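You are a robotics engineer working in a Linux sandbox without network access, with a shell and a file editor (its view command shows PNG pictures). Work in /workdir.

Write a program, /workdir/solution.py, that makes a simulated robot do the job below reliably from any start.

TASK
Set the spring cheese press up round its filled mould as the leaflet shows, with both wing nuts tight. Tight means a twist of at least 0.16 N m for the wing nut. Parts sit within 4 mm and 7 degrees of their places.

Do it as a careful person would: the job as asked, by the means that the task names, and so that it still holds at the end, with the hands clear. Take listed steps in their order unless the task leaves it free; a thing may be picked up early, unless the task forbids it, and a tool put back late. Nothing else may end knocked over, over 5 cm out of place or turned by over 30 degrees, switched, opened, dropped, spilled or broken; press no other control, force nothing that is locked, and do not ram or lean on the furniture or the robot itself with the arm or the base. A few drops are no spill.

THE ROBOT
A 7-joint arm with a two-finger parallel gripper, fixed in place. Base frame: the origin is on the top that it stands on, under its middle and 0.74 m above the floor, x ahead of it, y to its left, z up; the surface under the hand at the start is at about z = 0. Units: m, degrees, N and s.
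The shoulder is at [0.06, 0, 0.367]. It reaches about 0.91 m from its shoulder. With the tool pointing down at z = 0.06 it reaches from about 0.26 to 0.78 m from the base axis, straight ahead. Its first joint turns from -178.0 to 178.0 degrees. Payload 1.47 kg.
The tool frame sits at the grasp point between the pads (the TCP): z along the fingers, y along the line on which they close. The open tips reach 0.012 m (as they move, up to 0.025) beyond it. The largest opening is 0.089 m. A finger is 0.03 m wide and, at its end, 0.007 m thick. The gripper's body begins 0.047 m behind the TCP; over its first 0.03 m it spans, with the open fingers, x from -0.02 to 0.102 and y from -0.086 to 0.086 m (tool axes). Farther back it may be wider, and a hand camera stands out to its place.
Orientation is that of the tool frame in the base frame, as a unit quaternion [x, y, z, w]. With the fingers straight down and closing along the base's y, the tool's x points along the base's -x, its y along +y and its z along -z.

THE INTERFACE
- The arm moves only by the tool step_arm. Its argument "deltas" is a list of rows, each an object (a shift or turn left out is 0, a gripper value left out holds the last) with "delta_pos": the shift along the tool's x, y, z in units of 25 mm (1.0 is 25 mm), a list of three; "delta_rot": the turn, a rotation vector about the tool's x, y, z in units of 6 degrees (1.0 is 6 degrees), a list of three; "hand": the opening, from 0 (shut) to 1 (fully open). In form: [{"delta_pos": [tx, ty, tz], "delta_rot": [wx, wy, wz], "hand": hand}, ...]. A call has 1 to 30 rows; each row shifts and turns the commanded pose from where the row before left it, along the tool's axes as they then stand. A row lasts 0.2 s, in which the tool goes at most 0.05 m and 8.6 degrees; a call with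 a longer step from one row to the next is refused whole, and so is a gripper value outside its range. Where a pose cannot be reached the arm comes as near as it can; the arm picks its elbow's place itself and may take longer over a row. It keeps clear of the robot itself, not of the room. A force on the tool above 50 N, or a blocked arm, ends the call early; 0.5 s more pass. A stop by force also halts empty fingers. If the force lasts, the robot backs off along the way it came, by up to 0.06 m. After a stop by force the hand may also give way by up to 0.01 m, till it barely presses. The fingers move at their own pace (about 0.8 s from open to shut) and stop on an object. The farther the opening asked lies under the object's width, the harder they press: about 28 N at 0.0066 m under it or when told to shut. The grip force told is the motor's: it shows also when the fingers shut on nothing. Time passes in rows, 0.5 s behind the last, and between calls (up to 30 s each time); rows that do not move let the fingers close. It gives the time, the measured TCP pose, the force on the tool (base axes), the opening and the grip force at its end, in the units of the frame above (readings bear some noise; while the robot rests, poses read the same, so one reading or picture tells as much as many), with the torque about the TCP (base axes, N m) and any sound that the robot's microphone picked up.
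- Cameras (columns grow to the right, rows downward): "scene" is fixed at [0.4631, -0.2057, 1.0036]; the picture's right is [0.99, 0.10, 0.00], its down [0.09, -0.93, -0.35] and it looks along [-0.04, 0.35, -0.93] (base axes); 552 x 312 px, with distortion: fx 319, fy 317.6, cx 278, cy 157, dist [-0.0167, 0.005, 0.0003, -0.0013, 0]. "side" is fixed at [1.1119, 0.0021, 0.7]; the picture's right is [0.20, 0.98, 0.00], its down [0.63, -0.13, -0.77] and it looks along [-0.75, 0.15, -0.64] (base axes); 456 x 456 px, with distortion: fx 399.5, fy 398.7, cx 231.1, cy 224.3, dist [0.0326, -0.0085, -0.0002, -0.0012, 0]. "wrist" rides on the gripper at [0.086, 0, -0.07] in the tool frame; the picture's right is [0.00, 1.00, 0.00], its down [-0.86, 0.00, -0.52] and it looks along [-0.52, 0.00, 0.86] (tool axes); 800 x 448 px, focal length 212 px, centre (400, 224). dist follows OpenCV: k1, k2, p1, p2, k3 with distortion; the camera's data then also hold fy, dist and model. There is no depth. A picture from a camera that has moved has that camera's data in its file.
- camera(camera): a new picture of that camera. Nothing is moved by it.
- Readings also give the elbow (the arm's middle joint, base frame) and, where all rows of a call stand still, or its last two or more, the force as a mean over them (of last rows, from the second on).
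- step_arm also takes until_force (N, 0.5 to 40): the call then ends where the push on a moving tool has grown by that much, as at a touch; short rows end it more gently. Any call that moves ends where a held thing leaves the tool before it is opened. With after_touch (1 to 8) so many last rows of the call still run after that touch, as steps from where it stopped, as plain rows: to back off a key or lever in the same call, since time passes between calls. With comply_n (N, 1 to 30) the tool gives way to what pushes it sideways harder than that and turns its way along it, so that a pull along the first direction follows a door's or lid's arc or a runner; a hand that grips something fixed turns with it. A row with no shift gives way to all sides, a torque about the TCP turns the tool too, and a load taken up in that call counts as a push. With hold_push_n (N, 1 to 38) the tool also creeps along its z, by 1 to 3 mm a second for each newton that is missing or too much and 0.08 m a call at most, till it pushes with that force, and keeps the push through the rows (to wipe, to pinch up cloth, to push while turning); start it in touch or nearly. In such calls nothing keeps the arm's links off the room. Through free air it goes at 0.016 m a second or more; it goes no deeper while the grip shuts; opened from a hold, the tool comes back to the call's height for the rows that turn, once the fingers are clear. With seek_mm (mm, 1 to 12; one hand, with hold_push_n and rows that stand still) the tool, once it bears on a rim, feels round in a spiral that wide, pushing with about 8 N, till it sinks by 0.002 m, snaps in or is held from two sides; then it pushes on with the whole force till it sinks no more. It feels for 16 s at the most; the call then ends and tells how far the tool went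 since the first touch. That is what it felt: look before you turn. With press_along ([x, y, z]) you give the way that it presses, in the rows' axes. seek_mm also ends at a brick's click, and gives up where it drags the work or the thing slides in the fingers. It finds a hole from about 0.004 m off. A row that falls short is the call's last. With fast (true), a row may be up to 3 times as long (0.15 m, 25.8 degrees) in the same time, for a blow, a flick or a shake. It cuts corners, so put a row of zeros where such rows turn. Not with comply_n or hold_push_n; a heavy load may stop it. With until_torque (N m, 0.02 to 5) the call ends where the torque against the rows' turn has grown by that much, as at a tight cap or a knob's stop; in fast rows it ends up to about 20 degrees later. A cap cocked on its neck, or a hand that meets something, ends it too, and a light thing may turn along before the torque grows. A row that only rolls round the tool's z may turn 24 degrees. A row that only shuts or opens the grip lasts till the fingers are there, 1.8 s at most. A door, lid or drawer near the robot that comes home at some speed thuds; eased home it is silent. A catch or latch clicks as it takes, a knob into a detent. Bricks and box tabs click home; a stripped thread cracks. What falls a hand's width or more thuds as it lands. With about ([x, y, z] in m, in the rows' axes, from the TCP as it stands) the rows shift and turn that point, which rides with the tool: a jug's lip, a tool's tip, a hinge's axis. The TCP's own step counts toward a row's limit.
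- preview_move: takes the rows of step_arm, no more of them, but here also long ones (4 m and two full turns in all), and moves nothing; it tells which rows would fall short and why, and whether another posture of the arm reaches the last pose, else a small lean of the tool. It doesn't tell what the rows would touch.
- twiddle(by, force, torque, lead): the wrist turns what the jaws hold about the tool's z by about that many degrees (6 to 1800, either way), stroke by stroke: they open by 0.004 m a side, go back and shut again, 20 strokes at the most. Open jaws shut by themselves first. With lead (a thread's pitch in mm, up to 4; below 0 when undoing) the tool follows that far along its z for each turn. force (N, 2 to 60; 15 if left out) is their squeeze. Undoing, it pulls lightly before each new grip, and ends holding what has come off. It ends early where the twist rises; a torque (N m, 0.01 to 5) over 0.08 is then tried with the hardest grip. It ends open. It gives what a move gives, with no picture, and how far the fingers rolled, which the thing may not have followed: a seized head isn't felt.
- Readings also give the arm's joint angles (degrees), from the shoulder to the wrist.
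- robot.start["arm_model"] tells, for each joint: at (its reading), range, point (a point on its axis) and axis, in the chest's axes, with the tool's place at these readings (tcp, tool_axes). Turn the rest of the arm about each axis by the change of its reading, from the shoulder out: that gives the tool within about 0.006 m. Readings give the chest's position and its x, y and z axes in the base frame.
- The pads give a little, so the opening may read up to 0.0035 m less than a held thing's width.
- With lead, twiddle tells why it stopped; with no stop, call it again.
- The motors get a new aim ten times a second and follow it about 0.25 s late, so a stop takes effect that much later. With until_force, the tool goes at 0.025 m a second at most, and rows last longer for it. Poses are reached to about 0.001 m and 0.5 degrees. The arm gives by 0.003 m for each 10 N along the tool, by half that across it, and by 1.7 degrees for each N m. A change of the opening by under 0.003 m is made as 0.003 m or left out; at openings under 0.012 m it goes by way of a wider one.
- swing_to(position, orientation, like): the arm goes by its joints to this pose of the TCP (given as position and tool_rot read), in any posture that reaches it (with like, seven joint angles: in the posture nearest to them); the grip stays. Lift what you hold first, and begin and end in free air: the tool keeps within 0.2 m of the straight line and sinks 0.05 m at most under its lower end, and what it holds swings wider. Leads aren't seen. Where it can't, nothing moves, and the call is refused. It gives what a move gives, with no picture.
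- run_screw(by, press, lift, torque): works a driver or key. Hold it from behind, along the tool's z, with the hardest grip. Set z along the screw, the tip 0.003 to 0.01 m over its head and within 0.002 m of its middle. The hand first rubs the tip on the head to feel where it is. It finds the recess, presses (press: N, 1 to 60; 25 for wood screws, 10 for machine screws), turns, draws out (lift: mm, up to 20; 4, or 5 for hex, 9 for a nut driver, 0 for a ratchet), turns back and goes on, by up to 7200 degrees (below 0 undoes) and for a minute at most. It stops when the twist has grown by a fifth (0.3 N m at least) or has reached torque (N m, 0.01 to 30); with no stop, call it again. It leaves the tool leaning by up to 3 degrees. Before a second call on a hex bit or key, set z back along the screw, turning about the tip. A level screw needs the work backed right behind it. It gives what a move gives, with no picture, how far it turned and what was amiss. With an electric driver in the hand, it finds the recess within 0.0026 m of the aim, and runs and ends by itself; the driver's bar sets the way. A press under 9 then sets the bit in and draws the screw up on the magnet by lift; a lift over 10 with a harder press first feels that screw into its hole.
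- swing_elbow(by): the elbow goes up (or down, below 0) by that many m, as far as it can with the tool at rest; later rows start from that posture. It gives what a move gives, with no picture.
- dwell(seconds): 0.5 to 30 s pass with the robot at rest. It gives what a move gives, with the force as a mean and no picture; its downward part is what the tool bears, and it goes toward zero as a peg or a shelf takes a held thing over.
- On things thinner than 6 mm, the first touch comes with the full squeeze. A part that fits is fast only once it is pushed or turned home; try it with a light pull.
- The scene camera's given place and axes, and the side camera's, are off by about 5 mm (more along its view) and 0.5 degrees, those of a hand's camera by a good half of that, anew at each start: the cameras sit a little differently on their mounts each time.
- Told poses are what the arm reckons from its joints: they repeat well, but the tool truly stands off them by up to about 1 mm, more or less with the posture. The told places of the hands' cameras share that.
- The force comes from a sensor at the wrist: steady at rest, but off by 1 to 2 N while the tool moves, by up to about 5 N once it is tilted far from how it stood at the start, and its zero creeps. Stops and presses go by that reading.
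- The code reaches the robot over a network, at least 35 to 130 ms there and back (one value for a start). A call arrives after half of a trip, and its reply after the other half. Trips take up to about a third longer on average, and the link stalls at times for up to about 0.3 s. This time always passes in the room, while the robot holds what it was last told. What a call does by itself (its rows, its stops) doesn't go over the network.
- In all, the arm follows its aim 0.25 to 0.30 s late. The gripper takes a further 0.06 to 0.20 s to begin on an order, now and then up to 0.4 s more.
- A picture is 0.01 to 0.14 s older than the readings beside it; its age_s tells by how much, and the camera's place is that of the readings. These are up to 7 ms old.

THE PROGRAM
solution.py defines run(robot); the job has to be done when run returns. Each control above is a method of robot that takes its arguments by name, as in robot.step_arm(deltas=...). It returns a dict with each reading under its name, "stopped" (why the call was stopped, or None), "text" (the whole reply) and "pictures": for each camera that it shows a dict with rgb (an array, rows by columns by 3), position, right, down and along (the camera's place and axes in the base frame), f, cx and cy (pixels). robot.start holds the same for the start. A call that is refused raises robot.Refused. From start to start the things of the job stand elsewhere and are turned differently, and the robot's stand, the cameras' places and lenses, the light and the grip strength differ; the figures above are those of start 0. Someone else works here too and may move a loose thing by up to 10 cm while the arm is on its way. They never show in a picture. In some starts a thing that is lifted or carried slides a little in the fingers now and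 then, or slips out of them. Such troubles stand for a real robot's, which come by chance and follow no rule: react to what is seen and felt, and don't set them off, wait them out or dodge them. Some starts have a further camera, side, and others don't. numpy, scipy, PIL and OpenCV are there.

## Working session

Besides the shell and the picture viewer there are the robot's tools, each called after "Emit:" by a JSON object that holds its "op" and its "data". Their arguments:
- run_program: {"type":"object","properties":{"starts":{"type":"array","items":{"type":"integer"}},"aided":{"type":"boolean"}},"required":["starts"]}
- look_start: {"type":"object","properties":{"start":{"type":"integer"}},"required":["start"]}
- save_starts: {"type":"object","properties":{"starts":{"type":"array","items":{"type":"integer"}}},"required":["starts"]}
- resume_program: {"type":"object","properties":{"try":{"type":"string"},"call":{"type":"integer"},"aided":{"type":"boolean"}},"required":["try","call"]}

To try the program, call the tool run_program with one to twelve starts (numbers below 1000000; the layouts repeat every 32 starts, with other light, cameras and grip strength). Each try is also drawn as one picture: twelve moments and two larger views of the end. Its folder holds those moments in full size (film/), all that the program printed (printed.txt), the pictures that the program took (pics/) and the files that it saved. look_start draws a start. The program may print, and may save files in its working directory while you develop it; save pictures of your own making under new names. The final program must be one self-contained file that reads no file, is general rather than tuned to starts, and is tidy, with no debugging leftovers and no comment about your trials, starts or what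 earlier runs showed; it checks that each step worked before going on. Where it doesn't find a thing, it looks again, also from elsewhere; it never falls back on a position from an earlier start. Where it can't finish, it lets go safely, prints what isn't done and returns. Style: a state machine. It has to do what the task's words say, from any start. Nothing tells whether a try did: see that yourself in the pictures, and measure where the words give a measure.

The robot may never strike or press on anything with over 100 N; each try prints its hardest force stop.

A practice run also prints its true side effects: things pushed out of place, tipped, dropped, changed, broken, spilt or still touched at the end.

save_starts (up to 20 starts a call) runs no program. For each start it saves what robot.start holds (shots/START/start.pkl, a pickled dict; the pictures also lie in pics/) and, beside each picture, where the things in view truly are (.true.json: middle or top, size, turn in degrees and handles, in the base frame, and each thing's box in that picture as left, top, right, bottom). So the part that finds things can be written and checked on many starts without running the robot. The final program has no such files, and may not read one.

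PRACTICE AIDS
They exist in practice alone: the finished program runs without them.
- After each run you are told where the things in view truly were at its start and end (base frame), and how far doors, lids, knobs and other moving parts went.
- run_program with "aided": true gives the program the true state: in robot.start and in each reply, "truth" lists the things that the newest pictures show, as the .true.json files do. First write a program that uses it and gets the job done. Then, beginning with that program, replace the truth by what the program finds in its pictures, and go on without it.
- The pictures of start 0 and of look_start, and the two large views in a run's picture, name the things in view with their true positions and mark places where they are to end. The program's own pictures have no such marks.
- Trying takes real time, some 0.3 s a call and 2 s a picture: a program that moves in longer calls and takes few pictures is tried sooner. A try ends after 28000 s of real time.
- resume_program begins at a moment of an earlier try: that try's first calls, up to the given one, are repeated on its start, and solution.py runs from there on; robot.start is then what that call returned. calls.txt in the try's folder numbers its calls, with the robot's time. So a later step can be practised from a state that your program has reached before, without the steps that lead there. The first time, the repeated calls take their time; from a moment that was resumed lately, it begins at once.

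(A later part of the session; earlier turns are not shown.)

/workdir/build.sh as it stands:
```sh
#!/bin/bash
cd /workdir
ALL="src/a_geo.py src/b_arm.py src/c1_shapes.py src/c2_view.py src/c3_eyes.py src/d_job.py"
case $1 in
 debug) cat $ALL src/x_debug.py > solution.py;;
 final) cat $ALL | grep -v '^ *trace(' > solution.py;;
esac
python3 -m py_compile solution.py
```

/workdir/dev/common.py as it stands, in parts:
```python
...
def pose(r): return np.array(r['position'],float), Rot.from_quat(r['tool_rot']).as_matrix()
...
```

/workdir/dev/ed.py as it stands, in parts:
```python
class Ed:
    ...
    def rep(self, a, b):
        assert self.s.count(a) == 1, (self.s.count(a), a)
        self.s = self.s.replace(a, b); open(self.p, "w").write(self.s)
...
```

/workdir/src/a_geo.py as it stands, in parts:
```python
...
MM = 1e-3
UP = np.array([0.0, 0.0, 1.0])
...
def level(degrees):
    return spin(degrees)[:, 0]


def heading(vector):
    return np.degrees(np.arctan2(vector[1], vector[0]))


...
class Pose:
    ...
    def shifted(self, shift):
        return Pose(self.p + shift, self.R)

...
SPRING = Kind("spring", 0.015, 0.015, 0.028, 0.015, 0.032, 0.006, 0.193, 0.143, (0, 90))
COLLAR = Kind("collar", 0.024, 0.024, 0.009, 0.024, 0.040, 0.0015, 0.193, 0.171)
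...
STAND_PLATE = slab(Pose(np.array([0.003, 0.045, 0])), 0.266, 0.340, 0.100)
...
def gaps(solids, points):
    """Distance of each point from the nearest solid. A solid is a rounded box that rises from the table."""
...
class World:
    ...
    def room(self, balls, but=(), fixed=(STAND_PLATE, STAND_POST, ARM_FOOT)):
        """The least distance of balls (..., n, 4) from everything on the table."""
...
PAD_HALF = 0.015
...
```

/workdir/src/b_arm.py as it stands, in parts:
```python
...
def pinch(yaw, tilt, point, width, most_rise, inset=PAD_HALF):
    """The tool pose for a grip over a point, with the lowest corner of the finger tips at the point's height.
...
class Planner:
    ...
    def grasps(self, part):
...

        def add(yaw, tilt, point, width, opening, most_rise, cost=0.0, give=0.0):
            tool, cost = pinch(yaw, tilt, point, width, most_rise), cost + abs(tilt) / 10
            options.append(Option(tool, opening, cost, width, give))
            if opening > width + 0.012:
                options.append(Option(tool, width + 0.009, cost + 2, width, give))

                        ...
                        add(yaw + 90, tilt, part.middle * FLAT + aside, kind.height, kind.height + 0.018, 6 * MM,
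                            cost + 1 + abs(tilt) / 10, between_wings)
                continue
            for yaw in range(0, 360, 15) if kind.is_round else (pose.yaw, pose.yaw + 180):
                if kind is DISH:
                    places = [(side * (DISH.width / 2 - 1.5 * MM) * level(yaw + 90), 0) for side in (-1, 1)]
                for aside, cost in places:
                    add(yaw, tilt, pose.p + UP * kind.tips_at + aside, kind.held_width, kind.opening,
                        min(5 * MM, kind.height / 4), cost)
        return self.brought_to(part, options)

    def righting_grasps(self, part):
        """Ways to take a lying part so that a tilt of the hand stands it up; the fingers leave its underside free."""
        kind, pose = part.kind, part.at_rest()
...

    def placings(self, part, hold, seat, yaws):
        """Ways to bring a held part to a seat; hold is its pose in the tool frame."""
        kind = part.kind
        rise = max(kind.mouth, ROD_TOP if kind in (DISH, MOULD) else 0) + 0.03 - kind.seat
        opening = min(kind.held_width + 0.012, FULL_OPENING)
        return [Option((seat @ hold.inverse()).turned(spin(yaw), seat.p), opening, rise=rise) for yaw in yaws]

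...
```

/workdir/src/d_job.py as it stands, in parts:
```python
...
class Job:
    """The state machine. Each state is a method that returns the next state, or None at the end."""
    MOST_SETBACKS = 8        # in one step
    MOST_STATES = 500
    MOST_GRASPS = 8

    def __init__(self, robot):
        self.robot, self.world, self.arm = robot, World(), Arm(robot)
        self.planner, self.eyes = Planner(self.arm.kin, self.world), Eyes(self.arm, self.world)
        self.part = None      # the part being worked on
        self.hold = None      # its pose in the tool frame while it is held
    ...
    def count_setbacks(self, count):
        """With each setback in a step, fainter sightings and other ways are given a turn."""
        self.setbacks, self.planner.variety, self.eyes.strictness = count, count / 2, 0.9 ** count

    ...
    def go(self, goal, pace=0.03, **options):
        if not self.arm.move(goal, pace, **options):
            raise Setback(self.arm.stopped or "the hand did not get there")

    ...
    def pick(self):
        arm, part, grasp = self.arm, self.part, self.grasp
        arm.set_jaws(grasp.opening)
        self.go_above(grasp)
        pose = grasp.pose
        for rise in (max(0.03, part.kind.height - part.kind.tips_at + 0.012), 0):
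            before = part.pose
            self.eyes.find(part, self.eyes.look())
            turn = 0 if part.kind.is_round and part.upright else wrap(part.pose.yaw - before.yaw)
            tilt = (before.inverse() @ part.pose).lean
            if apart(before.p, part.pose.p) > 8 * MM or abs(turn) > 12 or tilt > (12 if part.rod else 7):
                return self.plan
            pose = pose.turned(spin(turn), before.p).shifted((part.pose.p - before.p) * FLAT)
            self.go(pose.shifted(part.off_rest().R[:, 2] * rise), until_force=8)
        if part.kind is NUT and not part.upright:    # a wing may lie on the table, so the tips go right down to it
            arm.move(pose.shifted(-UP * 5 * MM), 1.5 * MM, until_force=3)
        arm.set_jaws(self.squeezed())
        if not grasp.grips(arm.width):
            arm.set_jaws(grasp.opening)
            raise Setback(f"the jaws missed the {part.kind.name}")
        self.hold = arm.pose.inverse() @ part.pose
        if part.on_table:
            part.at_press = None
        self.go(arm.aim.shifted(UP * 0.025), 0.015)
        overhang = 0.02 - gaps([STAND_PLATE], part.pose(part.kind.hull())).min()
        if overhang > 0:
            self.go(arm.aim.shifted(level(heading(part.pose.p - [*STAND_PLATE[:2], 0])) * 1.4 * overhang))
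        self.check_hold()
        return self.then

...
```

```bash
cd /workdir; cat src/c3_eyes.py
```

```text
# ---------------------------------------------------------------- finding things

def table_grid(views, reach, cell):
    """Points of the table, up to a reach beyond the places of the views."""
    places = np.array([view.camera.p[:2] for view in views])
    x, y = np.meshgrid(*(np.arange(low - reach, high + reach, cell) for low, high in zip(places.min(0), places.max(0))))
    return np.dstack([x, y, 0 * x])


def learn_table_colour(views, calibration):
    """The table is the large thing in view with the coolest colour."""
    warmth, light = np.array([view.warmth for view in views]), np.array([view.light for view in views])
    counts, levels = np.histogram(warmth[light > 3.7], np.arange(-0.5, 0.3, 0.01))
    counts = ndimage.gaussian_filter1d(counts.astype(float), 1.5)
    peaks = (counts == ndimage.maximum_filter1d(counts, 5)) & (counts > 0.15 * counts.max())
    calibration.warmth = levels[np.argmax(peaks)] + 0.005
    calibration.light = np.median(light[np.abs(warmth - calibration.warmth) < 0.05])


def learn_mount(views, calibration):
    """Finds how the camera sits on its mount.

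    The open fingers give its shift. Its turn is that by which the table's grain lies alike in all views."""
    rows = np.vstack([np.c_[view.told.R, np.eye(3)] for view in views] + [0.2 * np.eye(6)[3:]])
    to_tool = np.concatenate([view.tool.p - view.told.p for view in views] + [np.zeros(3)])
    told, calibration.offset = np.linalg.lstsq(rows, to_tool, rcond=None)[0].reshape(2, 3)
    seen = np.median([view.camera.inverse()(FingerFit(view).solve(12000).pose.p) for view in views], axis=0)

    def mount(turn):
        return Pose(told - rot(turn) @ seen, rot(turn))

    cell, turn = 1.5 * MM, np.zeros(3)
    calibration.mount = mount(turn)
    grid = table_grid(views, 0.35, cell)
    for pyramid in (1, 0):
        tops = []
        for view in views:
            pixels, eye = view.project(grid), view.camera.p
            table = cv2.erode((blur(view.warmth, 1.3) < calibration.warmth + 0.1).astype(np.float32), np.ones((5, 5)))
            near = np.linalg.norm(grid - eye, axis=2) < 1.7 * eye[2]
            good = ((sample(table, pixels) > 0.99) & near).astype(np.float32)
            light = sample(view.light, pixels) * good
            fine, coarse = (blur(light, sigma) / (blur(good, sigma) + 1e-4) for sigma in (1, 4))
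            tops.append(((128 + 127 * np.tanh(15 * (fine - coarse) * good)).astype(np.uint8),
                         cv2.erode(good.astype(np.uint8), np.ones((25, 25)))))
        matches = []
        for i, j in zip(*np.tril_indices(len(views), -1)):
            spots = cv2.goodFeaturesToTrack(tops[i][0], 60, 0.02, 15, mask=tops[i][1] & tops[j][1], blockSize=15)
            if spots is not None:
                others, found, _ = cv2.calcOpticalFlowPyrLK(tops[i][0], tops[j][0], spots, None,
                                                            winSize=(31, 31), maxLevel=pyramid)
                matches.append([(view, view.project(grid[0, 0] + np.insert(cells[found > 0], 2, 0, axis=1) * cell))
                                for view, cells in ((views[i], spots), (views[j], others))])

        def misses(turn):
            calibration.mount = mount(turn)
            offsets = [(a.on_table(in_a) - b.on_table(in_b))[:, :2].ravel() for (a, in_a), (b, in_b) in matches]
            return np.concatenate(offsets + [turn * 0.1]) / MM

        turn = optimize.least_squares(misses, turn, loss="cauchy", f_scale=0.7, x_scale=MM).x
        calibration.mount = mount(turn)


class Chart:
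    """The table from above, put together from several views."""
    CELL = 3 * MM

    def __init__(self, views):
        self.views, self.grid = views, table_grid(views, 0.65, self.CELL)
        self.shown, self.bare = self.through(0)

    def through(self, height):
        """The cells that are in view at a height, and those through which the bare table is seen."""
        shown = self.weights(height, []) > 0
        return shown.any(0).astype(np.float32), (self.layers(height, View.bare) * shown).max(0)

    def layers(self, height, image_of):
        return np.array([sample(image_of(view), view.project(self.grid + UP * height)) for view in self.views])

    def weights(self, height, things):
        """How well each view shows each cell."""
        slants = np.array([np.linalg.norm(self.grid - view.camera.p, axis=2) / view.camera.p[2] for view in self.views])
        return (self.layers(height, lambda view: view.open_table(things)) > 0.9) * ramp(slants, 2.6, 1.3)

    def gaps(self, solids):
        return np.array([gaps(solids, row) for row in self.grid])

    def peaks(self, scores, count, span):
        rows, columns = np.nonzero((scores == ndimage.maximum_filter(scores, span)) & (scores > 0))
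        order = np.argsort(-scores[rows, columns])[:count]
        return list(zip(rows[order], columns[order]))

    def footprints(self, kind, solids):
        """Likely poses of a large part, with their scores: the table is covered under it and bare round it."""
        size = np.arange(-90, 91) * self.CELL
        cells = np.dstack([*np.meshgrid(size, size), np.zeros((len(size), len(size)))])
        bare = np.maximum(self.bare, self.through({LEAFLET: 0, FOLLOWER: SHOULDER}.get(kind, kind.height - 2 * MM))[1])
        covered = self.shown * (1 - bare)

        def share(image, zone):
            return cv2.filter2D(image, -1, zone / zone.sum(), borderType=cv2.BORDER_CONSTANT)

        best, yaws = np.zeros((2, *bare.shape))
        for yaw in [0] if kind.is_round else range(0, 360 if kind is LEAFLET else 180, 4):
            gap = gaps(Part(kind, Pose(np.zeros(3), spin(yaw))).solids()[:1], cells - UP)
            inside, band = (gap < -2 * MM) & (gap > -0.04), (gap > 4 * MM) & (gap < 0.016)
            if kind is LEAFLET:    # only its front and one of its corners need show
                depth, along = cells @ level(yaw + 90) + kind.width / 2, cells @ level(yaw)
                corners = [share(bare, band & (depth > 0) & (depth < 0.04) & (side * along > 0)) *
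                           share(covered, inside & (depth < 0.04) & (side * along > kind.length / 2 - 0.03))
                           for side in (-1, 1)]
                front = share(covered, inside & (depth < 0.04)) * share(bare, band & (depth < 0))
                scores = (front * np.maximum(*corners)) ** 2
            else:
                scores = share(covered, inside) * share(bare, band)
            best, yaws = np.maximum(best, scores), np.where(scores > best, yaw, yaws)
        best *= self.gaps(solids) > 0.01
        return [(best[cell], [resting(kind, self.grid[cell], tipped(yaws[cell], lean)) for lean in kind.leans])
                for cell in self.peaks(best, 6, 21)]

    def cue(self, kind, view):
        """Where a view shows a spot like a small part: brass for a nut, dark for a collar, sparkling for a spring."""
        dark = ramp(surroundings(view.light) - view.light, 0.15, 0.5)
        grey = ramp(view.warmth - surroundings(view.warmth), 0.03, 0.14)
        return blur(view.likeness(kind) * {NUT: 1, COLLAR: dark, SPRING: grey * (1 - dark)}[kind], 1)

    def spots(self, kind, solids, things):
        """Likely places of a small part, with their scores and the poses that it may have there."""
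        height = min(kind.height, kind.width) / 2
        weights = self.weights(height, things)
        cue = (self.layers(height, lambda view: self.cue(kind, view)) * weights).sum(0) / (weights.sum(0) + 0.5)
        scores = 1.7 * (blur(cue, 1.5) - blur(cue, 6)) * (blur(self.bare, 10) > 0.5) * (self.gaps(solids) > 4 * MM)
        return [(scores[cell], ways_to_rest(kind, self.grid[cell])) for cell in self.peaks(scores, 6, 9)]


class Eyes:
    """Finds the parts in pictures and notes their poses in the world."""
    LEAST_MERIT = {BASE: 0.3, LEAFLET: 0.14, DISH: 0.18, MOULD: 0.28, FOLLOWER: 0.28, BAR: 0.35,
                   SPRING: 0.12, COLLAR: 0.25, NUT: 0.25}
    LEAST_QUALITY = {BASE: 0.17, DISH: 0.27, MOULD: 0.27, FOLLOWER: 0.25, BAR: 0.5,
                     SPRING: 0.17, COLLAR: 0.2, NUT: 0.17}
    LEAST_ON_PRESS = (0.4, 0.27)    # for the large parts, and for those on a rod

    def __init__(self, arm, world):
        self.arm, self.world, self.calibration = arm, world, Calibration()
        self.strictness = 1.0    # is lowered while the search goes badly

    def look(self):
        return View(self.arm.picture(), self.arm.pose, self.arm.width, self.calibration)

    def placed(self, but=()):
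        return [part for part in self.world.known() + [self.world.leaflet] if part.pose is not None and part not in but]

    def things(self, but=()):
        return [(part.pose, SHAPES[part.kind]) for part in self.placed(but)]

    def fit(self, part, prior, views, shift, turn, lift=0.3 * MM, tries=600):
        """Fits a resting part that may be off its prior pose by a shift, a turn round the upright, and a lift."""
        turn = 0 if part.kind.is_round and prior.lean < 20 else turn
        leans = np.degrees(lift / np.maximum([part.kind.width, part.kind.length], 0.06))
        frame, spread = Pose(prior(UP * part.kind.height / 2), spin(prior.yaw)), (shift, shift, lift, *leans, turn)
        return best_fit(part.kind, prior, frame, spread, views, self.things([part]), tries)

    def or_leaning(self, part, fit, near, views):
        """A fit, or, if it is a poor one of a large loose part, a better one in which that leans on something."""
        if part.kind not in (DISH, MOULD, FOLLOWER, BAR) or fit.quality > 0.55:
            return fit
        priors = ways_to_lean(part.kind, near(UP * part.kind.height / 2), near.yaw)
        fits = [self.fit(part, prior, views, 5 * MM, 4, 8 * MM) for prior in priors]
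        return likeliest([fit] + [other for other in fits if other.quality > 0.38])

    def candidates(self, part, chart):
        """Poses that a part may have on the table, the likeliest first."""
        others = self.placed([part] + self.world.steps * (part is self.world.base))
        solids = [STAND_FOOT] + self.world.backdrop() + [solid for other in others for solid in other.solids()]
        large = part.kind.width > 0.025
        places = chart.footprints(part.kind, solids) if large else chart.spots(part.kind, solids, self.things())
        found = []
        for score, priors in places:
            fits = [self.fit(part, prior, chart.views, *((8 * MM, 3) if large else (4 * MM, 15))) for prior in priors]
            fit = max(fits, key=lambda fit: fit.quality)
            if score > 0.4:
                fit = self.or_leaning(part, fit, fit.pose, chart.views)
            if gaps(solids, Part(part.kind, fit.pose).middle) > 5 * MM:
                found.append((score * fit.quality, fit.pose))
        trace("  CANDIDATES", part.kind.name, [round(float(merit), 2) for merit, _ in found])
        least = self.LEAST_MERIT[part.kind] * self.strictness
        return [pose for merit, pose in sorted(found, key=lambda entry: -entry[0]) if merit > least]

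    def get_bearings(self, views):
        """Learns the camera and finds the base and the leaflet. Returns the chart of the views."""
        learn_table_colour(views, self.calibration)
        learn_mount(views, self.calibration)
        trace("  MOUNT", self.calibration.mount.p * 1e3, np.degrees(rotvec(self.calibration.mount.R)), self.calibration.warmth, self.calibration.light)
        world, chart = self.world, Chart(views)
        for part in (world.base, world.leaflet):
            for pose in self.candidates(part, chart)[:1]:
                turned = part.kind is BASE and part.pose is not None and abs(wrap(pose.yaw - part.pose.yaw)) > 90
                world.place(part, pose @ Pose(np.zeros(3), spin(180 * turned)))
        return chart

    def search(self, views):
        """Finds the loose parts, the large ones first, and the bare spots between them."""
        world = self.world
        loose = [part for part in world.steps if not part.fitted]
        for part in loose:
            part.pose = None
        chart = self.get_bearings(views)
        for kind in (BAR, FOLLOWER, MOULD, DISH, NUT, COLLAR, SPRING):
            parts = [part for part in loose if part.kind is kind]
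            poses = self.candidates(parts[0], chart) if parts else []
            for part in reversed(parts):    # if one of a pair is missing, it is the one that was last in the hand
                part.pose = poses[0] if poses else None
                poses = [pose for pose in poses if apart(Part(kind, pose).middle, part.middle) > 0.014]
        known = chart.gaps([STAND_PLATE] + [solid for part in self.placed() for solid in part.solids()]) < 0.03
        margin = ndimage.distance_transform_edt((blur(chart.bare, 2) > 0.5) | known) * chart.CELL
        spots = np.dstack([chart.grid, margin])[::10, ::10].reshape(-1, 4)
        world.bare_spots = spots[spots[:, 3] > 0.05]
        trace("  FOUND", world)

    def accept(self, part, fit, least=None):
        """Notes a fit's pose if the fit is good, and says whether it is."""
        trace("  FIT", part.kind.name, fit)
        good = fit.quality > (least or self.LEAST_QUALITY[part.kind])
        if good:
            self.world.place(part, fit.pose)
        return good

    def find_on_press(self, part, priors, views):
        """Whether a part is seen near one of the given poses."""
        fits = [self.fit(part, prior, views, 4 * MM, 15, 3 * MM) for prior in priors]
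        return self.accept(part, max(fits, key=lambda fit: fit.quality), self.LEAST_ON_PRESS[bool(part.rod)])

    def find(self, part, view):
        """Fits a part close to where it is believed to be; it may have tipped over, or lean on something."""
        kind = part.kind
        shift, turn = {BASE: (2 * MM, 1), BAR: (5 * MM, 4)}.get(kind, (5 * MM, 10))
        if part.on_table:
            fit = self.fit(part, part.at_rest(), [view], shift, turn, tries=2000)
            if part.rod and fit.quality < 0.45:
                fit = likeliest([fit] + [self.fit(part, prior, [view], shift, 15)
                                         for prior in ways_to_rest(kind, part.middle)])
            fit = self.or_leaning(part, fit, part.pose, [view])
        else:
            fit = self.fit(part, part.pose, [view], shift, turn, 2 * MM, 2000)
        if not self.accept(part, fit):
            raise Setback(f"the {kind.name} is not where it was")

    def in_hand(self, part, hold, view):
        """The held part's pose in the tool frame; it may have slid down or turned a little between the pads."""
        frame = Pose(view.tool(UP * 0.015), spin(heading(np.cross(UP, view.tool.R[:, 1]))))
        spread = (1.5 * MM, 0.7 * MM, 3 * MM, 1.5, 2, 1)
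        if part.kind is DISH:
            spread = (2.5 * MM, 2.5 * MM, 3 * MM, 2, 2, 3)
        if part.rod:
            spread = (0.4 * MM, 0.5 * MM, 2 * MM, 0.5, 1, 8 if part.kind is NUT else 0)
        priors = [(view.tool @ hold).shifted(-UP * slid)
                  for slid in np.arange(0, part.kind.height - part.kind.tips_at, 7 * MM)]
        fit = likeliest([best_fit(part.kind, prior, frame, spread, [view], self.things([part]), 2000)
                         for prior in priors])
        trace("  HAND", part.kind.name, fit)
        if fit.quality > self.LEAST_QUALITY[part.kind]:
            hold = view.tool.inverse() @ fit.pose
        view.in_the_way.append((view.tool @ hold, SHAPES[part.kind]))
        return hold

    def on_seat(self, part, view):
        """Whether a part is seen in its place in the press."""
        height = part.pose.p[2] if part.kind is NUT else part.kind.seat
        part.pose = Pose(self.world.seat(part).p * FLAT + UP * height, spin(part.pose.yaw))
        self.find(self.world.base, view)
        prior = Pose(self.world.seat(part).p * FLAT + UP * height, part.pose.R)
        shift, turn = 0.6 * MM if part.rod else 2.5 * MM, 20 if part.kind is NUT else 1
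        fit = self.fit(part, prior, [view], shift, turn, 2 * MM, 2000)
        return self.accept(part, fit, self.LEAST_ON_PRESS[bool(part.rod)]) and self.world.seated(part)
```

```bash
cd /workdir; ls runs/052_start*; for s in 2051 2054 2058; do echo == $s; cat runs/052_start$s/printed.txt | tail -20; done; cat src/x_debug.py; cat dev/x_fitted.py
```

```text
runs/052_start2051:
calls.txt
film
film.png
log.txt
p001.pkl
p002.pkl
p003.pkl
p004.pkl
p005.pkl
p006.pkl
p007.pkl
p008.pkl
p009.pkl
p010.pkl
p011.pkl
p012.pkl
p013.pkl
p014.pkl
p015.pkl
p016.pkl
p017.pkl
p018.pkl
p019.pkl
p020.pkl
p021.pkl
p022.pkl
p023.pkl
p024.pkl
p025.pkl
p026.pkl
p027.pkl
p028.pkl
p029.pkl
p030.pkl
p031.pkl
p032.pkl
p033.pkl
p034.pkl
p035.pkl
p036.pkl
p037.pkl
p038.pkl
p039.pkl
p040.pkl
p041.pkl
p042.pkl
p043.pkl
p044.pkl
p045.pkl
p046.pkl
p047.pkl
p048.pkl
p049.pkl
p050.pkl
p051.pkl
p052.pkl
p053.pkl
p054.pkl
p055.pkl
p056.pkl
p057.pkl
p058.pkl
p059.pkl
p060.pkl
p061.pkl
p062.pkl
p063.pkl
p064.pkl
p065.pkl
p066.pkl
p067.pkl
p068.pkl
p069.pkl
p070.pkl
p071.pkl
p072.pkl
p073.pkl
p074.pkl
p075.pkl
p076.pkl
p077.pkl
p078.pkl
p079.pkl
p080.pkl
p081.pkl
p082.pkl
p083.pkl
p084.pkl
p085.pkl
p086.pkl
p087.pkl
p088.pkl
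p089.pkl
p090.pkl
pics
printed.txt
solution.py

runs/052_start2054:
calls.txt
film
film.png
log.txt
p001.pkl
p002.pkl
p003.pkl
p004.pkl
p005.pkl
p006.pkl
p007.pkl
p008.pkl
p009.pkl
p010.pkl
p011.pkl
p012.pkl
p013.pkl
p014.pkl
p015.pkl
p016.pkl
p017.pkl
p018.pkl
p019.pkl
p020.pkl
p021.pkl
p022.pkl
p023.pkl
p024.pkl
p025.pkl
p026.pkl
p027.pkl
p028.pkl
p029.pkl
p030.pkl
p031.pkl
p032.pkl
p033.pkl
p034.pkl
p035.pkl
p036.pkl
p037.pkl
p038.pkl
p039.pkl
p040.pkl
p041.pkl
p042.pkl
p043.pkl
p044.pkl
p045.pkl
p046.pkl
p047.pkl
p048.pkl
p049.pkl
p050.pkl
p051.pkl
p052.pkl
p053.pkl
p054.pkl
p055.pkl
p056.pkl
p057.pkl
p058.pkl
p059.pkl
p060.pkl
p061.pkl
p062.pkl
p063.pkl
p064.pkl
p065.pkl
p066.pkl
p067.pkl
p068.pkl
p069.pkl
p070.pkl
p071.pkl
p072.pkl
p073.pkl
p074.pkl
p075.pkl
p076.pkl
pics
printed.txt
solution.py

runs/052_start2058:
calls.txt
film
film.png
log.txt
p001.pkl
p002.pkl
p003.pkl
p004.pkl
p005.pkl
p006.pkl
p007.pkl
p008.pkl
p009.pkl
p010.pkl
p011.pkl
p012.pkl
p013.pkl
p014.pkl
p015.pkl
p016.pkl
p017.pkl
p018.pkl
p019.pkl
p020.pkl
p021.pkl
p022.pkl
p023.pkl
p024.pkl
p025.pkl
p026.pkl
p027.pkl
p028.pkl
p029.pkl
p030.pkl
p031.pkl
p032.pkl
p033.pkl
p034.pkl
p035.pkl
p036.pkl
p037.pkl
p038.pkl
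p039.pkl
p040.pkl
p041.pkl
p042.pkl
p043.pkl
p044.pkl
p045.pkl
p046.pkl
p047.pkl
p048.pkl
p049.pkl
p050.pkl
p051.pkl
p052.pkl
p053.pkl
p054.pkl
p055.pkl
p056.pkl
p057.pkl
p058.pkl
p059.pkl
p060.pkl
p061.pkl
p062.pkl
p063.pkl
p064.pkl
p065.pkl
p066.pkl
p067.pkl
p068.pkl
p069.pkl
p070.pkl
p071.pkl
p072.pkl
p073.pkl
p074.pkl
p075.pkl
p076.pkl
p077.pkl
p078.pkl
p079.pkl
p080.pkl
pics
printed.txt
solution.py
== 2051
carry: the follower has slipped
stand_up: the wing nut is not where it was
The press is set up, and both wing nuts are tight.
== 2054
The press is set up, and both wing nuts are tight.
== 2058
pick: the drip dish is not where it was
The press is set up, and both wing nuts are tight.


import pickle as _pickle
np.set_printoptions(precision=4, suppress=True, linewidth=250)
_state = {"n": 0, "truth": [], "old": []}
def _err(kind, pose):
    t = true_near(kind, pose(UP * kind.height / 2), _state["truth"] + _state["old"] * (not any(t["name"] == _NAMES[kind.name] for t in _state["truth"]))) if _state["truth"] else None
    if not t: return f"at {np.round(pose(UP * kind.height / 2), 4)} yaw {pose.yaw:.0f} lean {pose.lean:.0f}"
    b = true_pose(kind, t); mid = UP * kind.height / 2
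    return f"err {np.round((pose(mid) - b(mid)) * 1e3, 1)} yaw {0 if kind.is_round and pose.lean < 45 else wrap(pose.yaw - b.yaw, 180):.1f} lean {pose.lean:.0f}/{t['tilt']}"
def _text(x):
    if isinstance(x, Fit): return f"q {x.quality:.2f} " + _err(x.kind, x.pose)
    if isinstance(x, World):
        keep = _state["truth"]; _state["truth"] = _state["old"]
        out = "".join(f"\n    {p.kind.name} " + (_err(p.kind, p.pose) if p.pose else "NONE") for p in [x.base, x.leaflet] + x.steps if not p.fitted)
        _state["truth"] = keep; return out
    return str(x)
def trace(*a):
    if a[0] == "STATE": _state["tag"] = f"{a[1]} {a[2]}"
    with open("log.txt", "a") as f: f.write(" ".join(map(_text, a)) + "\n")
def _logged(name):
    inner = getattr(Arm, name)
    def outer(self, *a, **k):
        try: return inner(self, *a, **k)
        finally:
            r = self.reply
            trace(f"  {r['time_s']:.1f} {name} p", self.pose.p, "e", np.round((self.pose.p - self.aim.p) * 1e3, 1), np.round(np.degrees(rotvec(self.pose.R @ self.aim.R.T)), 1), "F", self.force, "T", self.torque, "w", self.width, np.round(np.degrees(self.q)).astype(int), (self.stopped or "")[:70], r.get("sound", ""), list(k.items()) or "")
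    setattr(Arm, name, outer)
_read = Arm.read
def _read2(self, reply): self.reply = reply; _read(self, reply)
Arm.read = _read2
for _n in ("follow", "swing", "set_jaws", "rest"): _logged(_n)
def _picture(self, tag=""):
    r = self.robot.camera(camera="wrist"); _state["n"] += 1; _state["truth"] = r.get("truth", [])
    if _state["n"] == 1: trace("KEYS", list(r), list(r["pictures"]["wrist"]))
    if _state.get("tag", "").split()[0] not in ("survey", "look_round") or _state.get("prev", "") != _state.get("tag"): _state["old"] = []
    _state["prev"] = _state.get("tag")
    for t in _state["truth"]: _state["old"] = [o for o in _state["old"] if not (o["name"] == t["name"] and apart(o["centre"], t["centre"]) < 0.01)] + [t]
    pic = dict(r["pictures"]["wrist"]); pic["png"] = cv2.imencode(".png", pic.pop("rgb")[:, :, ::-1])[1]
    _pickle.dump(dict(pic=pic, truth=_state["truth"], width=self.width, tag=tag or _state.get("tag", ""), q=self.q, belief=_belief()), open(f"p{_state['n']:03d}.pkl", "wb"))
    trace("  PIC", _state["n"], tag)
    return r["pictures"]["wrist"]
Arm.picture = _picture
_NAMES = {"base": "press base", "drip dish": "drip dish", "mould": "filled cheese mould", "follower": "cheese follower", "cross bar": "cross bar", "spring": "press spring", "collar": "thrust collar", "wing nut": "wing nut", "leaflet": "cheese press leaflet"}
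def true_pose(kind, t):
    c = np.array(t["centre"])
    if kind is BASE or kind is LEAFLET: return Pose(c * FLAT, spin(t["yaw"]))
    R = spin(t["yaw"]) @ rot([np.radians(t["tilt"] if t["tilt"] > 45 else 0), 0, 0])
    return Pose(c - R[:, 2] * kind.height / 2, R)
def true_near(kind, p, truth=None):
    T = [t for t in (truth or _state["truth"]) if t["name"] == _NAMES[kind.name]]
    return min(T, key=lambda t: np.linalg.norm(np.array(t["centre"]) - p)) if T else None
_job_init = Job.__init__
def _job_init2(self, robot): _job_init(self, robot); _state["job"] = self
Job.__init__ = _job_init2
def _belief():
    j = _state["job"]; w = j.world; P = [w.base, w.leaflet] + w.steps
    return dict(parts=[(p.pose and (p.pose.p, p.pose.R), p.fitted) for p in P], part=P.index(j.part) if j.part else None, hold=j.hold and (j.hold.p, j.hold.R), tool=(j.arm.pose.p, j.arm.pose.R))
_look_round = Job.look_round
def look_round(self):
    state = _look_round(self)
    for p in self.world.steps[:_FITTED]: p.pose = self.world.seat(p); p.fitted = True
    return state
Job.look_round = look_round
```

```bash
cd /workdir; cat dev/ed.py; cat dev/mc2.py; cat dev/par2.sh; cat dev/summ.py; cat dev/nuts.py
```

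```text
class Ed:
    def __init__(self, name): self.p = f"/workdir/src/{name}.py"; self.s = open(self.p).read()
    def rep(self, a, b):
        assert self.s.count(a) == 1, (self.s.count(a), a)
        self.s = self.s.replace(a, b); open(self.p, "w").write(self.s)
    def between(self, a, b, new):
        i = self.s.index(a); j = self.s.index(b, i + 1)
        self.s = self.s[:i] + new + self.s[j:]; open(self.p, "w").write(self.s)
import sys; half = int(sys.argv[1]); N = int(sys.argv[2]) if len(sys.argv) > 2 else 6
exec(open("/workdir/dev/h.py").read())
import collections
def layout(s):
    st = pickle.load(open(f"/workdir/shots/{s}/start.pkl", "rb")); T = []
    for n in [s] + list(range(160 + s, 219, 32)):
        for f in glob.glob(f"/workdir/shots/{n}/pics/*.true.json"):
            j = json.load(open(f))
            for t in (j if isinstance(j, list) else j.get("things", j.get("truth"))):
                if not any(o["name"] == t["name"] and apart(o["centre"], t["centre"]) < 0.01 for o in T): T.append(t)
    w = World(); used = []
    for p in [w.base, w.leaflet] + w.steps:
        for t in T:
            if t["name"] == _NAMES[p.kind.name] and t not in used:
                used.append(t); p.pose = true_pose(p.kind, t)
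                if p.kind is NUT and t["tilt"] > 45: p.pose = p.at_rest()
                break
    return st, w, T
FOOT = post((0, 0), 0.11, 0.07)
if __name__ == "__main__":
  rng = np.random.default_rng(1 + half); res = collections.Counter(); t0 = time.time()
  for s in range(half, 32, 2):
    st, w, T = layout(s); kin = Kinematics(st); pl = Planner(kin, w)
    for i, part in enumerate(w.steps):
        if part.pose is None: print(s, "no", part.kind.name); continue
        home = part.pose
        for k in range(N if i < 4 else N // 2):
            for _ in range(50):
                part.pose = home.shifted(level(rng.uniform(0, 360)) * rng.uniform(0.055, 0.1))
                pts = part.pose(part.kind.hull()); pts = np.c_[pts, np.zeros(len(pts))]
                if w.room(pts, [part], fixed=(STAND_PLATE, ARM_FOOT) if part.kind is MOULD else (FOOT,)) > 0.004: break
            ok = pl.best(pl.grasps(part), part) is not None
            res[part.kind.name, ok] += 1
            if gaps([STAND_PLATE], part.middle * FLAT) < 0.01: res[part.kind.name, "under"] += 1
            if not ok: print(s, part.kind.name, part.pose.p.round(3)[:2], "r", round(apart(part.pose.p, kin.shoulder), 3), "az", round(kin.azimuth(part.pose.p)), "room", round(w.room(pts, [part], fixed=[(9,9,0,0,0,0,0)]), 3), "plate", round(gaps([STAND_PLATE], pts[:, :3]).min(), 3), "options", len(pl.rank(pl.grasps(part), part)))
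        part.pose = w.seat(part); part.fitted = True
  print(sorted(res.items(), key=str), round(time.time() - t0))
cd /workdir/dev; export OMP_NUM_THREADS=1 OPENBLAS_NUM_THREADS=1; s=$1; shift
python3 $s 0 "$@" > /tmp/o0 2>&1 & python3 $s 1 "$@" > /tmp/o1 2>&1; wait; cat /tmp/o0 /tmp/o1
import sys, re, glob, numpy as np
for run in sorted(glob.glob(f"/workdir/runs/{sys.argv[1]}*")):
    try: L = open(run + "/log.txt").read().split("\n")
    except FileNotFoundError: continue
    tag, probes, out, t = "", [], [], 0; fmax = (0, ""); tq = []
    for i, l in enumerate(L):
        if l.startswith("STATE"):
            tag = l[6:]
            if tag.startswith("enter"): probes.append([tag[6:9], 0])
            if tag.startswith(("inspect", "relocate")): out.append(f"{t} {tag}")
        m = re.match(r"  ([\d.]+) (follow|swing|set_jaws|rest) .* F \[([^\]]*)\] T \[([^\]]*)\]", l)
        if m:
            t = m[1]; f = np.linalg.norm(np.array(m[3].split(), float))
            if f > fmax[0]: fmax = (round(f, 1), f"{t} {tag}")
            if "thud" in l or "crack" in l: out.append(f"{t} {tag} SOUND " + l[-90:])
        if l.startswith("LOWER"): probes[-1][1] += 1
        if l.startswith("SETBACK"): out.append(f"{t} {tag}: {l}")
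        if l.startswith("STROKE") and "True" in l: tq.append(re.search(r"\[([^\]]*)\]", l)[1].split()[2])
        m = re.match(r"  (FIT|HAND) (.*) q ([\d.]+) (err \[([^\]]*)\] yaw (\S+) lean (\d+)/(\d+))?", l)
        if m:
            bad = m[4] and (np.linalg.norm(np.array(m[5].split(), float)[:2]) > 3 or abs(float(m[5].split()[2])) > 4 or abs(float(m[6])) > 8 or abs(int(m[7]) - int(m[8])) > 5)
            if bad or float(m[3]) < 0.28: out.append(f"{t} {tag}: {l.strip()}")
        m = re.match(r"    (.*?) (NONE|err \[([^\]]*)\] yaw (\S+) lean (\d+)/(\d+))", l)
        if m and (tag.startswith("survey") or m[1] in ("base", "leaflet")) and (m[2] == "NONE" or np.linalg.norm(np.array(m[3].split(), float)) > 6 or abs(int(m[5]) - int(m[6])) > 5 or abs(float(m[4])) > 15): out.append(f"{t} {tag}: {l.strip()}")
    print(run.split("/")[-1], "probes", " ".join(f"{a}{b}" for a, b in probes if b > 1) or "-", "| maxF", fmax, "| torques", tq)
    for o in out[:int(sys.argv[2]) if len(sys.argv) > 2 else 12]: print("    ", o[:170])
import sys, re, glob
rows = []
for run in sorted(sum((glob.glob(f"/workdir/runs/{p}*") for p in sys.argv[1:]), [])):
    try: L = open(run + "/log.txt").read()
    except FileNotFoundError: continue
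    B = L.split("STATE ")
    for i, b in enumerate(B):
        if not b.startswith("pick wing nut"): continue
        fits = re.findall(r"PIC (\d+) \n  FIT wing nut q ([\d.]+) err \[([^\]]*)\] yaw (\S+) lean (\d+)/(\d+)", b)
        jaws = re.findall(r"set_jaws .* w ([\d.]+)", b)
        if len(fits) < 2 or len(jaws) < 2 or int(fits[1][5]) < 45 or abs(float(jaws[0]) - 0.054) > 0.0025: continue
        nxt = B[i + 1]; out = "miss" if "missed" in b else "slip-pick" if "SETBACK" in b else nxt.split()[0]
        if out == "stand_up":
            f = re.search(r"FIT wing nut q ([\d.]+) err \[([^\]]*)\] yaw (\S+) lean (\d+)/(\d+)", nxt)
            out = "left" if "left the tool" in nxt and not f else "slipped" if not f else ("up" if f[5] == "0" else "lying" + f[5]) + ("-lost" if "SETBACK" in nxt else "")
        rows.append((run[-14:].split("/")[-1], int(fits[1][0]), float(fits[0][3]), float(fits[1][3]), fits[1][2], int(fits[1][5]), float(jaws[1]), out))
if __name__ == "__main__":
    import collections, numpy as np
    print(len(rows), collections.Counter(r[-1] for r in rows))
    for lo, hi in ((0, 2), (2, 4), (4, 7), (7, 30)): print(lo, hi, collections.Counter(r[-1] for r in rows if lo <= abs(r[3]) < hi))
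    for r in rows:
        if r[-1] != "up": print(*r)
    print(np.percentile([r[6] for r in rows if r[-1] == "up"], [0, 10, 50, 90, 100]))
```

```bash
cd /workdir; cat src/c2_view.py
```

```text
# ---------------------------------------------------------------- pictures

def sample(image, pixels):
    pixels = np.asarray(pixels, np.float32)
    values = cv2.remap(image, pixels.reshape(len(pixels), -1, 2), None, cv2.INTER_LINEAR)
    return values.reshape(pixels.shape[:-1] + image.shape[2:])


def blur(image, sigma):
    return cv2.GaussianBlur(image, (0, 0), sigma)


def ramp(values, zero, one):
    return np.clip((values - zero) / (one - zero), 0, 1).astype(np.float32)


def surroundings(image):
    """The image without its small things."""
    coarse = ndimage.median_filter(cv2.resize(image, None, fx=0.25, fy=0.25, interpolation=cv2.INTER_AREA), 11)
    return cv2.resize(coarse, image.shape[::-1])


@dataclass
class Calibration:
    mount: Pose = field(default_factory=lambda: Pose(np.zeros(3)))    # the camera's true pose in its told frame
    warmth: float = 0.0      # of the table's colour
    light: float = 0.0
    offset: np.ndarray = field(default_factory=lambda: np.zeros(3))    # of the tool's told places from the camera's


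class View:
    """A picture of the hand's camera."""

    def __init__(self, picture, tool, opening, calibration):
        axes = Rotation.from_matrix(np.transpose([picture["right"], picture["down"], picture["along"]])).as_matrix()
        self.told, self.calibration = Pose(np.array(picture["position"], float), axes), calibration
        self.focal, self.centre = picture["f"], np.array([picture["cx"], picture["cy"]]) - 0.5
        self.tool, self.in_the_way = tool, [(tool, hand_bodies(opening)), (Pose(np.zeros(3)), STAND_BODIES)]
        rgb = blur(picture["rgb"].astype(np.float32), 0.6)
        self.size = np.array(rgb.shape[1::-1])
        red, green, blue = np.log(rgb + 4).transpose(2, 0, 1)
        self.light, self.warmth = (red + green + blue) / 3, blur(red - (green + blue) / 2, 0.7)
        scale = 8 * (blur(rgb.mean(2), 6)[..., None] + 25)
        self.slopes = [cv2.Sobel(rgb, cv2.CV_32F, dx, 1 - dx) / scale for dx in (1, 0)]
        self.likenesses = {}

    @property
    def camera(self):
        return (self.told @ self.calibration.mount).shifted(self.calibration.offset)

    def project(self, points):
        local = self.camera.inverse()(points)
        return local[..., :2] / np.maximum(local[..., 2:], MM) * self.focal + self.centre

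    def on_table(self, pixels):
        camera = self.camera
        rays = np.c_[(pixels - self.centre) / self.focal, np.ones(len(pixels))] @ camera.R.T
        return camera.p - rays * camera.p[2] / np.minimum(rays[:, 2:], -1e-3)

    def shows(self, points, things):
        framed = (np.abs(self.project(points) - self.size / 2) < self.size / 2 - 4).all(1)
        return framed & ~hidden(points, self.camera.p, self.in_the_way + things)

    def open_table(self, things):
        """An image that is 1 where nothing stands between the camera and the table."""
        pixels = np.dstack(np.meshgrid(*(np.arange(1.5, size, 4) for size in self.size)))
        covered = hidden(self.on_table(pixels.reshape(-1, 2)), self.camera.p, self.in_the_way + things)
        clear = cv2.erode(1 - covered.reshape(pixels.shape[:2]).astype(np.float32), np.ones((2, 2)))
        return cv2.resize(clear, self.light.shape[::-1])

    def bare(self):
        """An image that is 1 where the colour is the table's, in light or shade."""
        too_light = min(self.calibration.light + 0.7, np.log(240))
        glare = ramp(cv2.dilate(self.light, np.ones((5, 5))), too_light - 0.15, too_light)
        return ramp(self.warmth - self.calibration.warmth, 0.19, 0.11) * (1 - glare)

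    def colour_match(self, kind):
        """An image that is 1 where the colour suits a kind of part."""
        warmer = self.warmth - self.calibration.warmth
        if kind in (BASE, FOLLOWER, BAR, NUT):
            glint = ramp(self.light, np.log(215), np.log(235)) if kind is NUT else 0
            return np.maximum(ramp(warmer, 0.25, 0.42), glint)
        neutral = ramp(warmer, 0.52, 0.36)
        if kind is COLLAR:
            return neutral * ramp(warmer, 0.04, 0.12) * ramp(self.light - self.calibration.light, 0, -0.4)
        if kind is SPRING:
            sparkle = np.sqrt(blur((self.light - blur(self.light, 2)) ** 2, 2))
            return neutral * ramp(warmer, 0.04, 0.14) * ramp(sparkle, 0.03, 0.08)
        if kind is LEAFLET:
            printed = np.sqrt(blur((self.light - blur(self.light, 3)) ** 2, 8))
            return ramp(printed, 0.04, 0.12) * (1 - self.bare())
        return neutral * (1 - self.bare())

    def likeness(self, kind):
        if kind not in self.likenesses:
            self.likenesses[kind] = self.colour_match(kind)
        return self.likenesses[kind]

    def edges(self, kind, pose, things):
        """The edge points of a part that show in this picture, in the part's frame."""
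        edges = np.vstack([edge for body in SHAPES[kind] for edge in body.edges(pose.inverse()(self.camera.p))])
        return edges[self.shows(pose(edges[:, 0]), [(pose, SHAPES[kind]), *things])]

    def normals(self, points, directions):
        """Where edge points lie in the picture, and the way across the edge there."""
        pixels = self.project(points)
        along = self.project(points + directions * 0.1 * MM) - pixels
        return pixels, along[..., ::-1] * [1, -1] / (np.linalg.norm(along, axis=-1, keepdims=True) + 1e-9)

    def contrast(self, pixels, normals):
        """How sharply the colour changes across an edge, and not along it."""
        dx, dy = (sample(slope, pixels) for slope in self.slopes)
        nx, ny = normals[..., :1].astype(np.float32), normals[..., 1:].astype(np.float32)
        across, along = np.linalg.norm(dx * nx + dy * ny, axis=-1), np.linalg.norm(dx * ny - dy * nx, axis=-1)
        return np.maximum(across - 0.5 * along, 0)


def belief(contrast):
    return contrast ** 2 / (contrast ** 2 + 0.04 ** 2)


class Fit:
    """Fits a part's edges to pictures.

    The part may shift along and turn about the axes of a frame, by about spread (three lengths, three angles)."""
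    STEPS = np.arange(-4, 4.1, 0.5)

    def __init__(self, kind, prior, frame, spread, views, things):
        self.kind, self.prior, self.frame, self.views, self.things = kind, prior, frame, views, things
        self.spread = np.r_[spread[:3], np.radians(spread[3:])]
        self.pose, self.quality = prior, 0.0

    def moved(self, changes):
        """Places and axes of the part after changes (m, 6), which are in units of the spread."""
        changes = changes * self.spread
        turns = Rotation.from_rotvec(changes[:, 3:] @ self.frame.R.T).as_matrix()
        return self.frame(changes[:, :3]) + turns @ (self.prior.p - self.frame.p), turns @ self.prior.R

    def posed(self, change):
        places, axes = self.moved(change[None])
        return Pose(places[0], axes[0])

    def seen(self, change):
        sights = [(view, view.edges(self.kind, self.posed(change), self.things)) for view in self.views]
        return [(view, edges) for view, edges in sights if len(edges) > 8]

    def drawn(self, view, edges, changes):
        places, axes = self.moved(changes)
        turns = axes.transpose(0, 2, 1)
        return view.normals(edges[:, 0] @ turns + places[:, None], edges[:, 1] @ turns)

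    def refine(self, change, sights):
        """Pulls the edge points to the nearest edges in the pictures. Returns the change and the share that met one."""
        for reach in (2.5, 2, 1.5, 1.2, 1, 1):
            rows, misses, weights = [], [], []
            for view, edges in sights:
                pixels, normals = self.drawn(view, edges, change + np.vstack([np.zeros(6), 1e-3 * np.eye(6)]))
                rows.append(((pixels[1:] - pixels[0]) * normals[0]).sum(-1).T / 1e-3)
                across = normals[0][:, None]
                profile = view.contrast(pixels[0][:, None] + across * self.STEPS[:, None], across)
                left, here, right = profile[:, :-2], profile[:, 1:-1], profile[:, 2:]
                peaks = self.STEPS[1:-1] + 0.25 * (right - left) / np.maximum(2 * here - left - right, 1e-6)
                worth = ((here >= left) & (here > right)) * belief(here) / (1 + (peaks / reach) ** 2) ** 2
                best = np.arange(len(edges)), worth.argmax(1)
                misses.append(peaks[best] * (worth[best] > 0))
                weights.append(worth[best])
            J, miss, weight = np.vstack(rows), np.concatenate(misses), np.concatenate(weights)
            trust = weight * 150 / len(weight)
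            change = change + np.linalg.solve(J.T * trust @ J + np.eye(6), J.T * trust @ miss - change)
        return change, weight.sum() / (len(weight) + 10)

    def filled(self):
        """The share of the part's outline that is filled with its colour."""
        points = self.pose(np.vstack([body.core for body in SHAPES[self.kind][:1 if self.kind is BASE else None]]))
        shares = [sample(view.likeness(self.kind), view.project(points))[view.shows(points, self.things)]
                  for view in self.views]
        return np.concatenate(shares + [[1]]).mean()

    def solve(self, tries):
        """Tries poses at random within the spread, and refines the best of them."""
        sights = self.seen(np.zeros(6))
        if not sights:
            return self
        changes = np.random.default_rng(0).normal(size=(tries, 6)) * np.linspace(0, 1.3, tries)[:, None] ** 0.5
        stride = 1 + sum(len(edges) for _, edges in sights) // 150
        scores = np.hstack([belief(view.contrast(*self.drawn(view, edges[::stride], changes)))
                            for view, edges in sights]).mean(1)
        found = [self.refine(change, sights) for change in changes[[0, *np.argsort(-scores)[:1 + tries // 400]]]]
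        change = max(found, key=lambda result: result[1] - 0.004 * result[0] @ result[0])[0]
        sights = self.seen(change)
        if sights:
            change, met = self.refine(change, sights)
            self.pose = self.posed(change)
            self.quality = met * self.filled()
        return self


def best_fit(kind, prior, frame, spread, views, things, tries):
    """A fit that, in a single view, also tries where a spring's wire ends, and on which wing a lying nut rests."""
    phases, fits = (0,), []
    if len(views) == 1 and kind is SPRING:
        phases = range(0, 360, 45)
    if len(views) == 1 and kind is NUT and abs(prior.lean - 90) < 10:
        phases = (0, -WING_ROLL, WING_ROLL)
    for phase in phases:
        turn = Pose(np.zeros(3), spin(phase))
        fits.append(Fit(kind, prior @ turn, frame, spread, views, things).solve(tries))
        fits[-1].pose = fits[-1].pose @ turn.inverse()
    return max(fits, key=lambda fit: fit.quality)


def likeliest(fits):
    """The first of the fits, unless another is clearly better."""
    return max(fits, key=lambda fit: fit.quality * (1.25 if fit is fits[0] else 1))


class FingerFit(Fit):
    """Fits the open fingers, which tells how the camera is shifted on its mount."""

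    def __init__(self, view):
        spread = (3 * MM, 3 * MM, 6 * MM, 0.3, 0.3, 0.3)
        super().__init__(None, view.tool, Pose(view.tool.p, view.camera.R), spread, [view], [])

    def seen(self, change):
        return [(self.views[0], finger_outline())]

    def filled(self):
        return 1
```

```bash
cd /workdir; python3 - <<'E'
import sys; sys.path.insert(0,'dev')
from ed import Ed
b=Ed('b_arm')
b.rep('''        def add(yaw, tilt, point, width, opening, most_rise, cost=0.0, give=0.0):
            tool, cost = pinch(yaw, tilt, point, width, most_rise), cost + abs(tilt) / 10
''','''        def add(yaw, tilt, point, width, opening, most_rise, cost=0.0, give=0.0, inset=PAD_HALF):
            tool, cost = pinch(yaw, tilt, point, width, most_rise, inset), cost + abs(tilt) / 10
''')
b.rep('''                        min(5 * MM, kind.height / 4), cost)
        return''','''                        min(5 * MM, kind.height / 4), cost)
                if kind in (SPRING, COLLAR) and tilt:    # the pads' very edge takes it from beside something
                    add(yaw, tilt, pose.p + UP * kind.tips_at, kind.held_width, kind.opening,
                        (kind.height - kind.tips_at) / 2, 3, inset=0.024)
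        return''')
d=Ed('d_job')
d.rep('''        overhang = 0.02 - gaps([STAND_PLATE], part.pose(part.kind.hull())).min()
        if overhang > 0:
            self.go(arm.aim.shifted(level(heading(part.pose.p - [*STAND_PLATE[:2], 0])) * 1.4 * overhang))
''','''        self.go(arm.aim.shifted(self.planner.way_out(part)))
''')
b.rep('''    def placings(self''','''    def way_out(self, part):
        """The shortest level shift that takes a part, just lifted, clear of the plate that juts out of the stand."""
        hull = part.pose(part.kind.hull())
        if gaps([STAND_PLATE], hull).min() > 0.015:
            return np.zeros(3)
        shifts = [level(way) * length for length in np.arange(0.01, 0.13, 0.01) for way in range(0, 360, 15)]
        balls = np.array([np.insert(hull + shift + UP * 0.025, 3, 0, axis=1) for shift in shifts])
        return shifts[np.minimum(self.world.room(balls, [part]), 0.015).argmax()]

    def placings(self''')
d.rep("MOST_SETBACKS = 8 ","MOST_SETBACKS = 12")
d.rep("self.setbacks, self.planner.variety, self.eyes.strictness = count, count / 2, 0.9 ** count","self.setbacks, self.planner.variety, self.eyes.strictness = count, min(count / 2, 4), max(0.9 ** count, 0.5)")
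E
grep -n "MOST_SETBACKS =" src/d_job.py; ./build.sh debug; cat dev/h.py | head -30; (bash dev/par2.sh mc2.py 12 > /tmp/mc2.out 2>&1 &) ; sleep 1
```

```text
15:    MOST_SETBACKS = 12       # in one step
import sys, glob, pickle, time, json, os; sys.path.insert(0, "/workdir/dev")
src = "".join(open(f"/workdir/src/{n}.py").read() for n in ("a_geo", "b_arm", "c1_shapes", "c2_view", "c3_eyes"))
exec(compile(src, "src", "exec"))
x = open("/workdir/src/x_debug.py").read(); exec(x[x.index("_NAMES = "):x.index("_job_init")])
from sheet import load, sheet
np.set_printoptions(precision=2, suppress=True, linewidth=200)
def trace(*a): pass
KINDS = {k.name: k for k in SHAPES}
def pic(run, n, mount):
    d = load(f"/workdir/runs/{run}/p{n:03d}.pkl"); v = View(d["pic"], Pose(*d["belief"]["tool"]), d["width"], mount); v.rgb = d["pic"]["rgb"]; v.d = d; v.n = n
    return v
def mount_of(run):
    f = f"/workdir/dev/mount_{run}.npy"
    if not os.path.exists(f):
        m = Calibration(); V = [pic(run, n, m) for n in range(1, 7)]; learn_table_colour(V, m); learn_mount(V, m); np.save(f, np.r_[m.mount.p, rotvec(m.mount.R), m.warmth, m.light])
    a = np.load(f); return Calibration(Pose(a[:3], rot(a[3:6])), a[6], a[7])
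def world_of(v):
    w = World(); P = [w.base, w.leaflet] + w.steps; b = v.d["belief"]
    for p, (pose, fitted) in zip(P, b["parts"]): p.pose, p.fitted = pose and Pose(*pose), fitted
    return w, (P[b["part"]] if b["part"] is not None else None), b["hold"] and Pose(*b["hold"])
def overlay(v, items, things=(), zoom=3, half=75, at=None):
    c = v.project(at if at is not None else items[0][1](UP * items[0][0].height / 2)); x0, y0 = int(np.clip(c[0] - half, 0, 800 - 2 * half)), int(np.clip(c[1] - half, 0, 448 - 2 * half))
    im = cv2.resize(v.rgb[y0:y0 + 2 * half, x0:x0 + 2 * half], None, fx=zoom, fy=zoom, interpolation=cv2.INTER_CUBIC)
    for kind, pose, *col in items:
        for u in v.project(pose(v.edges(kind, pose, [t for t in things if t[1] is not SHAPES[kind] or np.linalg.norm(t[0].p - pose.p) > 0.02])[:, 0])):
            cv2.circle(im, tuple(np.round(((u - [x0, y0] + 0.5) * zoom - 0.5) * 16).astype(int)), 14, col[0] if col else (255, 0, 0), -1, cv2.LINE_AA, 4)
    return im
RUNS = ["016_start1", "016_start6", "016_start10"] + [f"018_start{s}" for s in (2, 3, 5, 7, 8, 9, 12, 21)]
def truths(V):
    seen = []
```

```bash
cd /workdir; python3 - <<'E'
import sys; sys.path.insert(0,'dev')
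from ed import Ed
d=Ed('d_job')
d.rep('''        self.go(arm.aim.shifted(self.planner.way_out(part)))
''','''        if gaps([STAND_PLATE], part.pose(part.kind.hull())).min() < 0.015:
            self.go(arm.aim.shifted(self.planner.way_out(part)))
''')
b=Ed('b_arm')
b.rep('''        if gaps([STAND_PLATE], hull).min() > 0.015:
            return np.zeros(3)
''','')
E
sleep 570; cat /tmp/mc2.out
```

```text
(no output)
```

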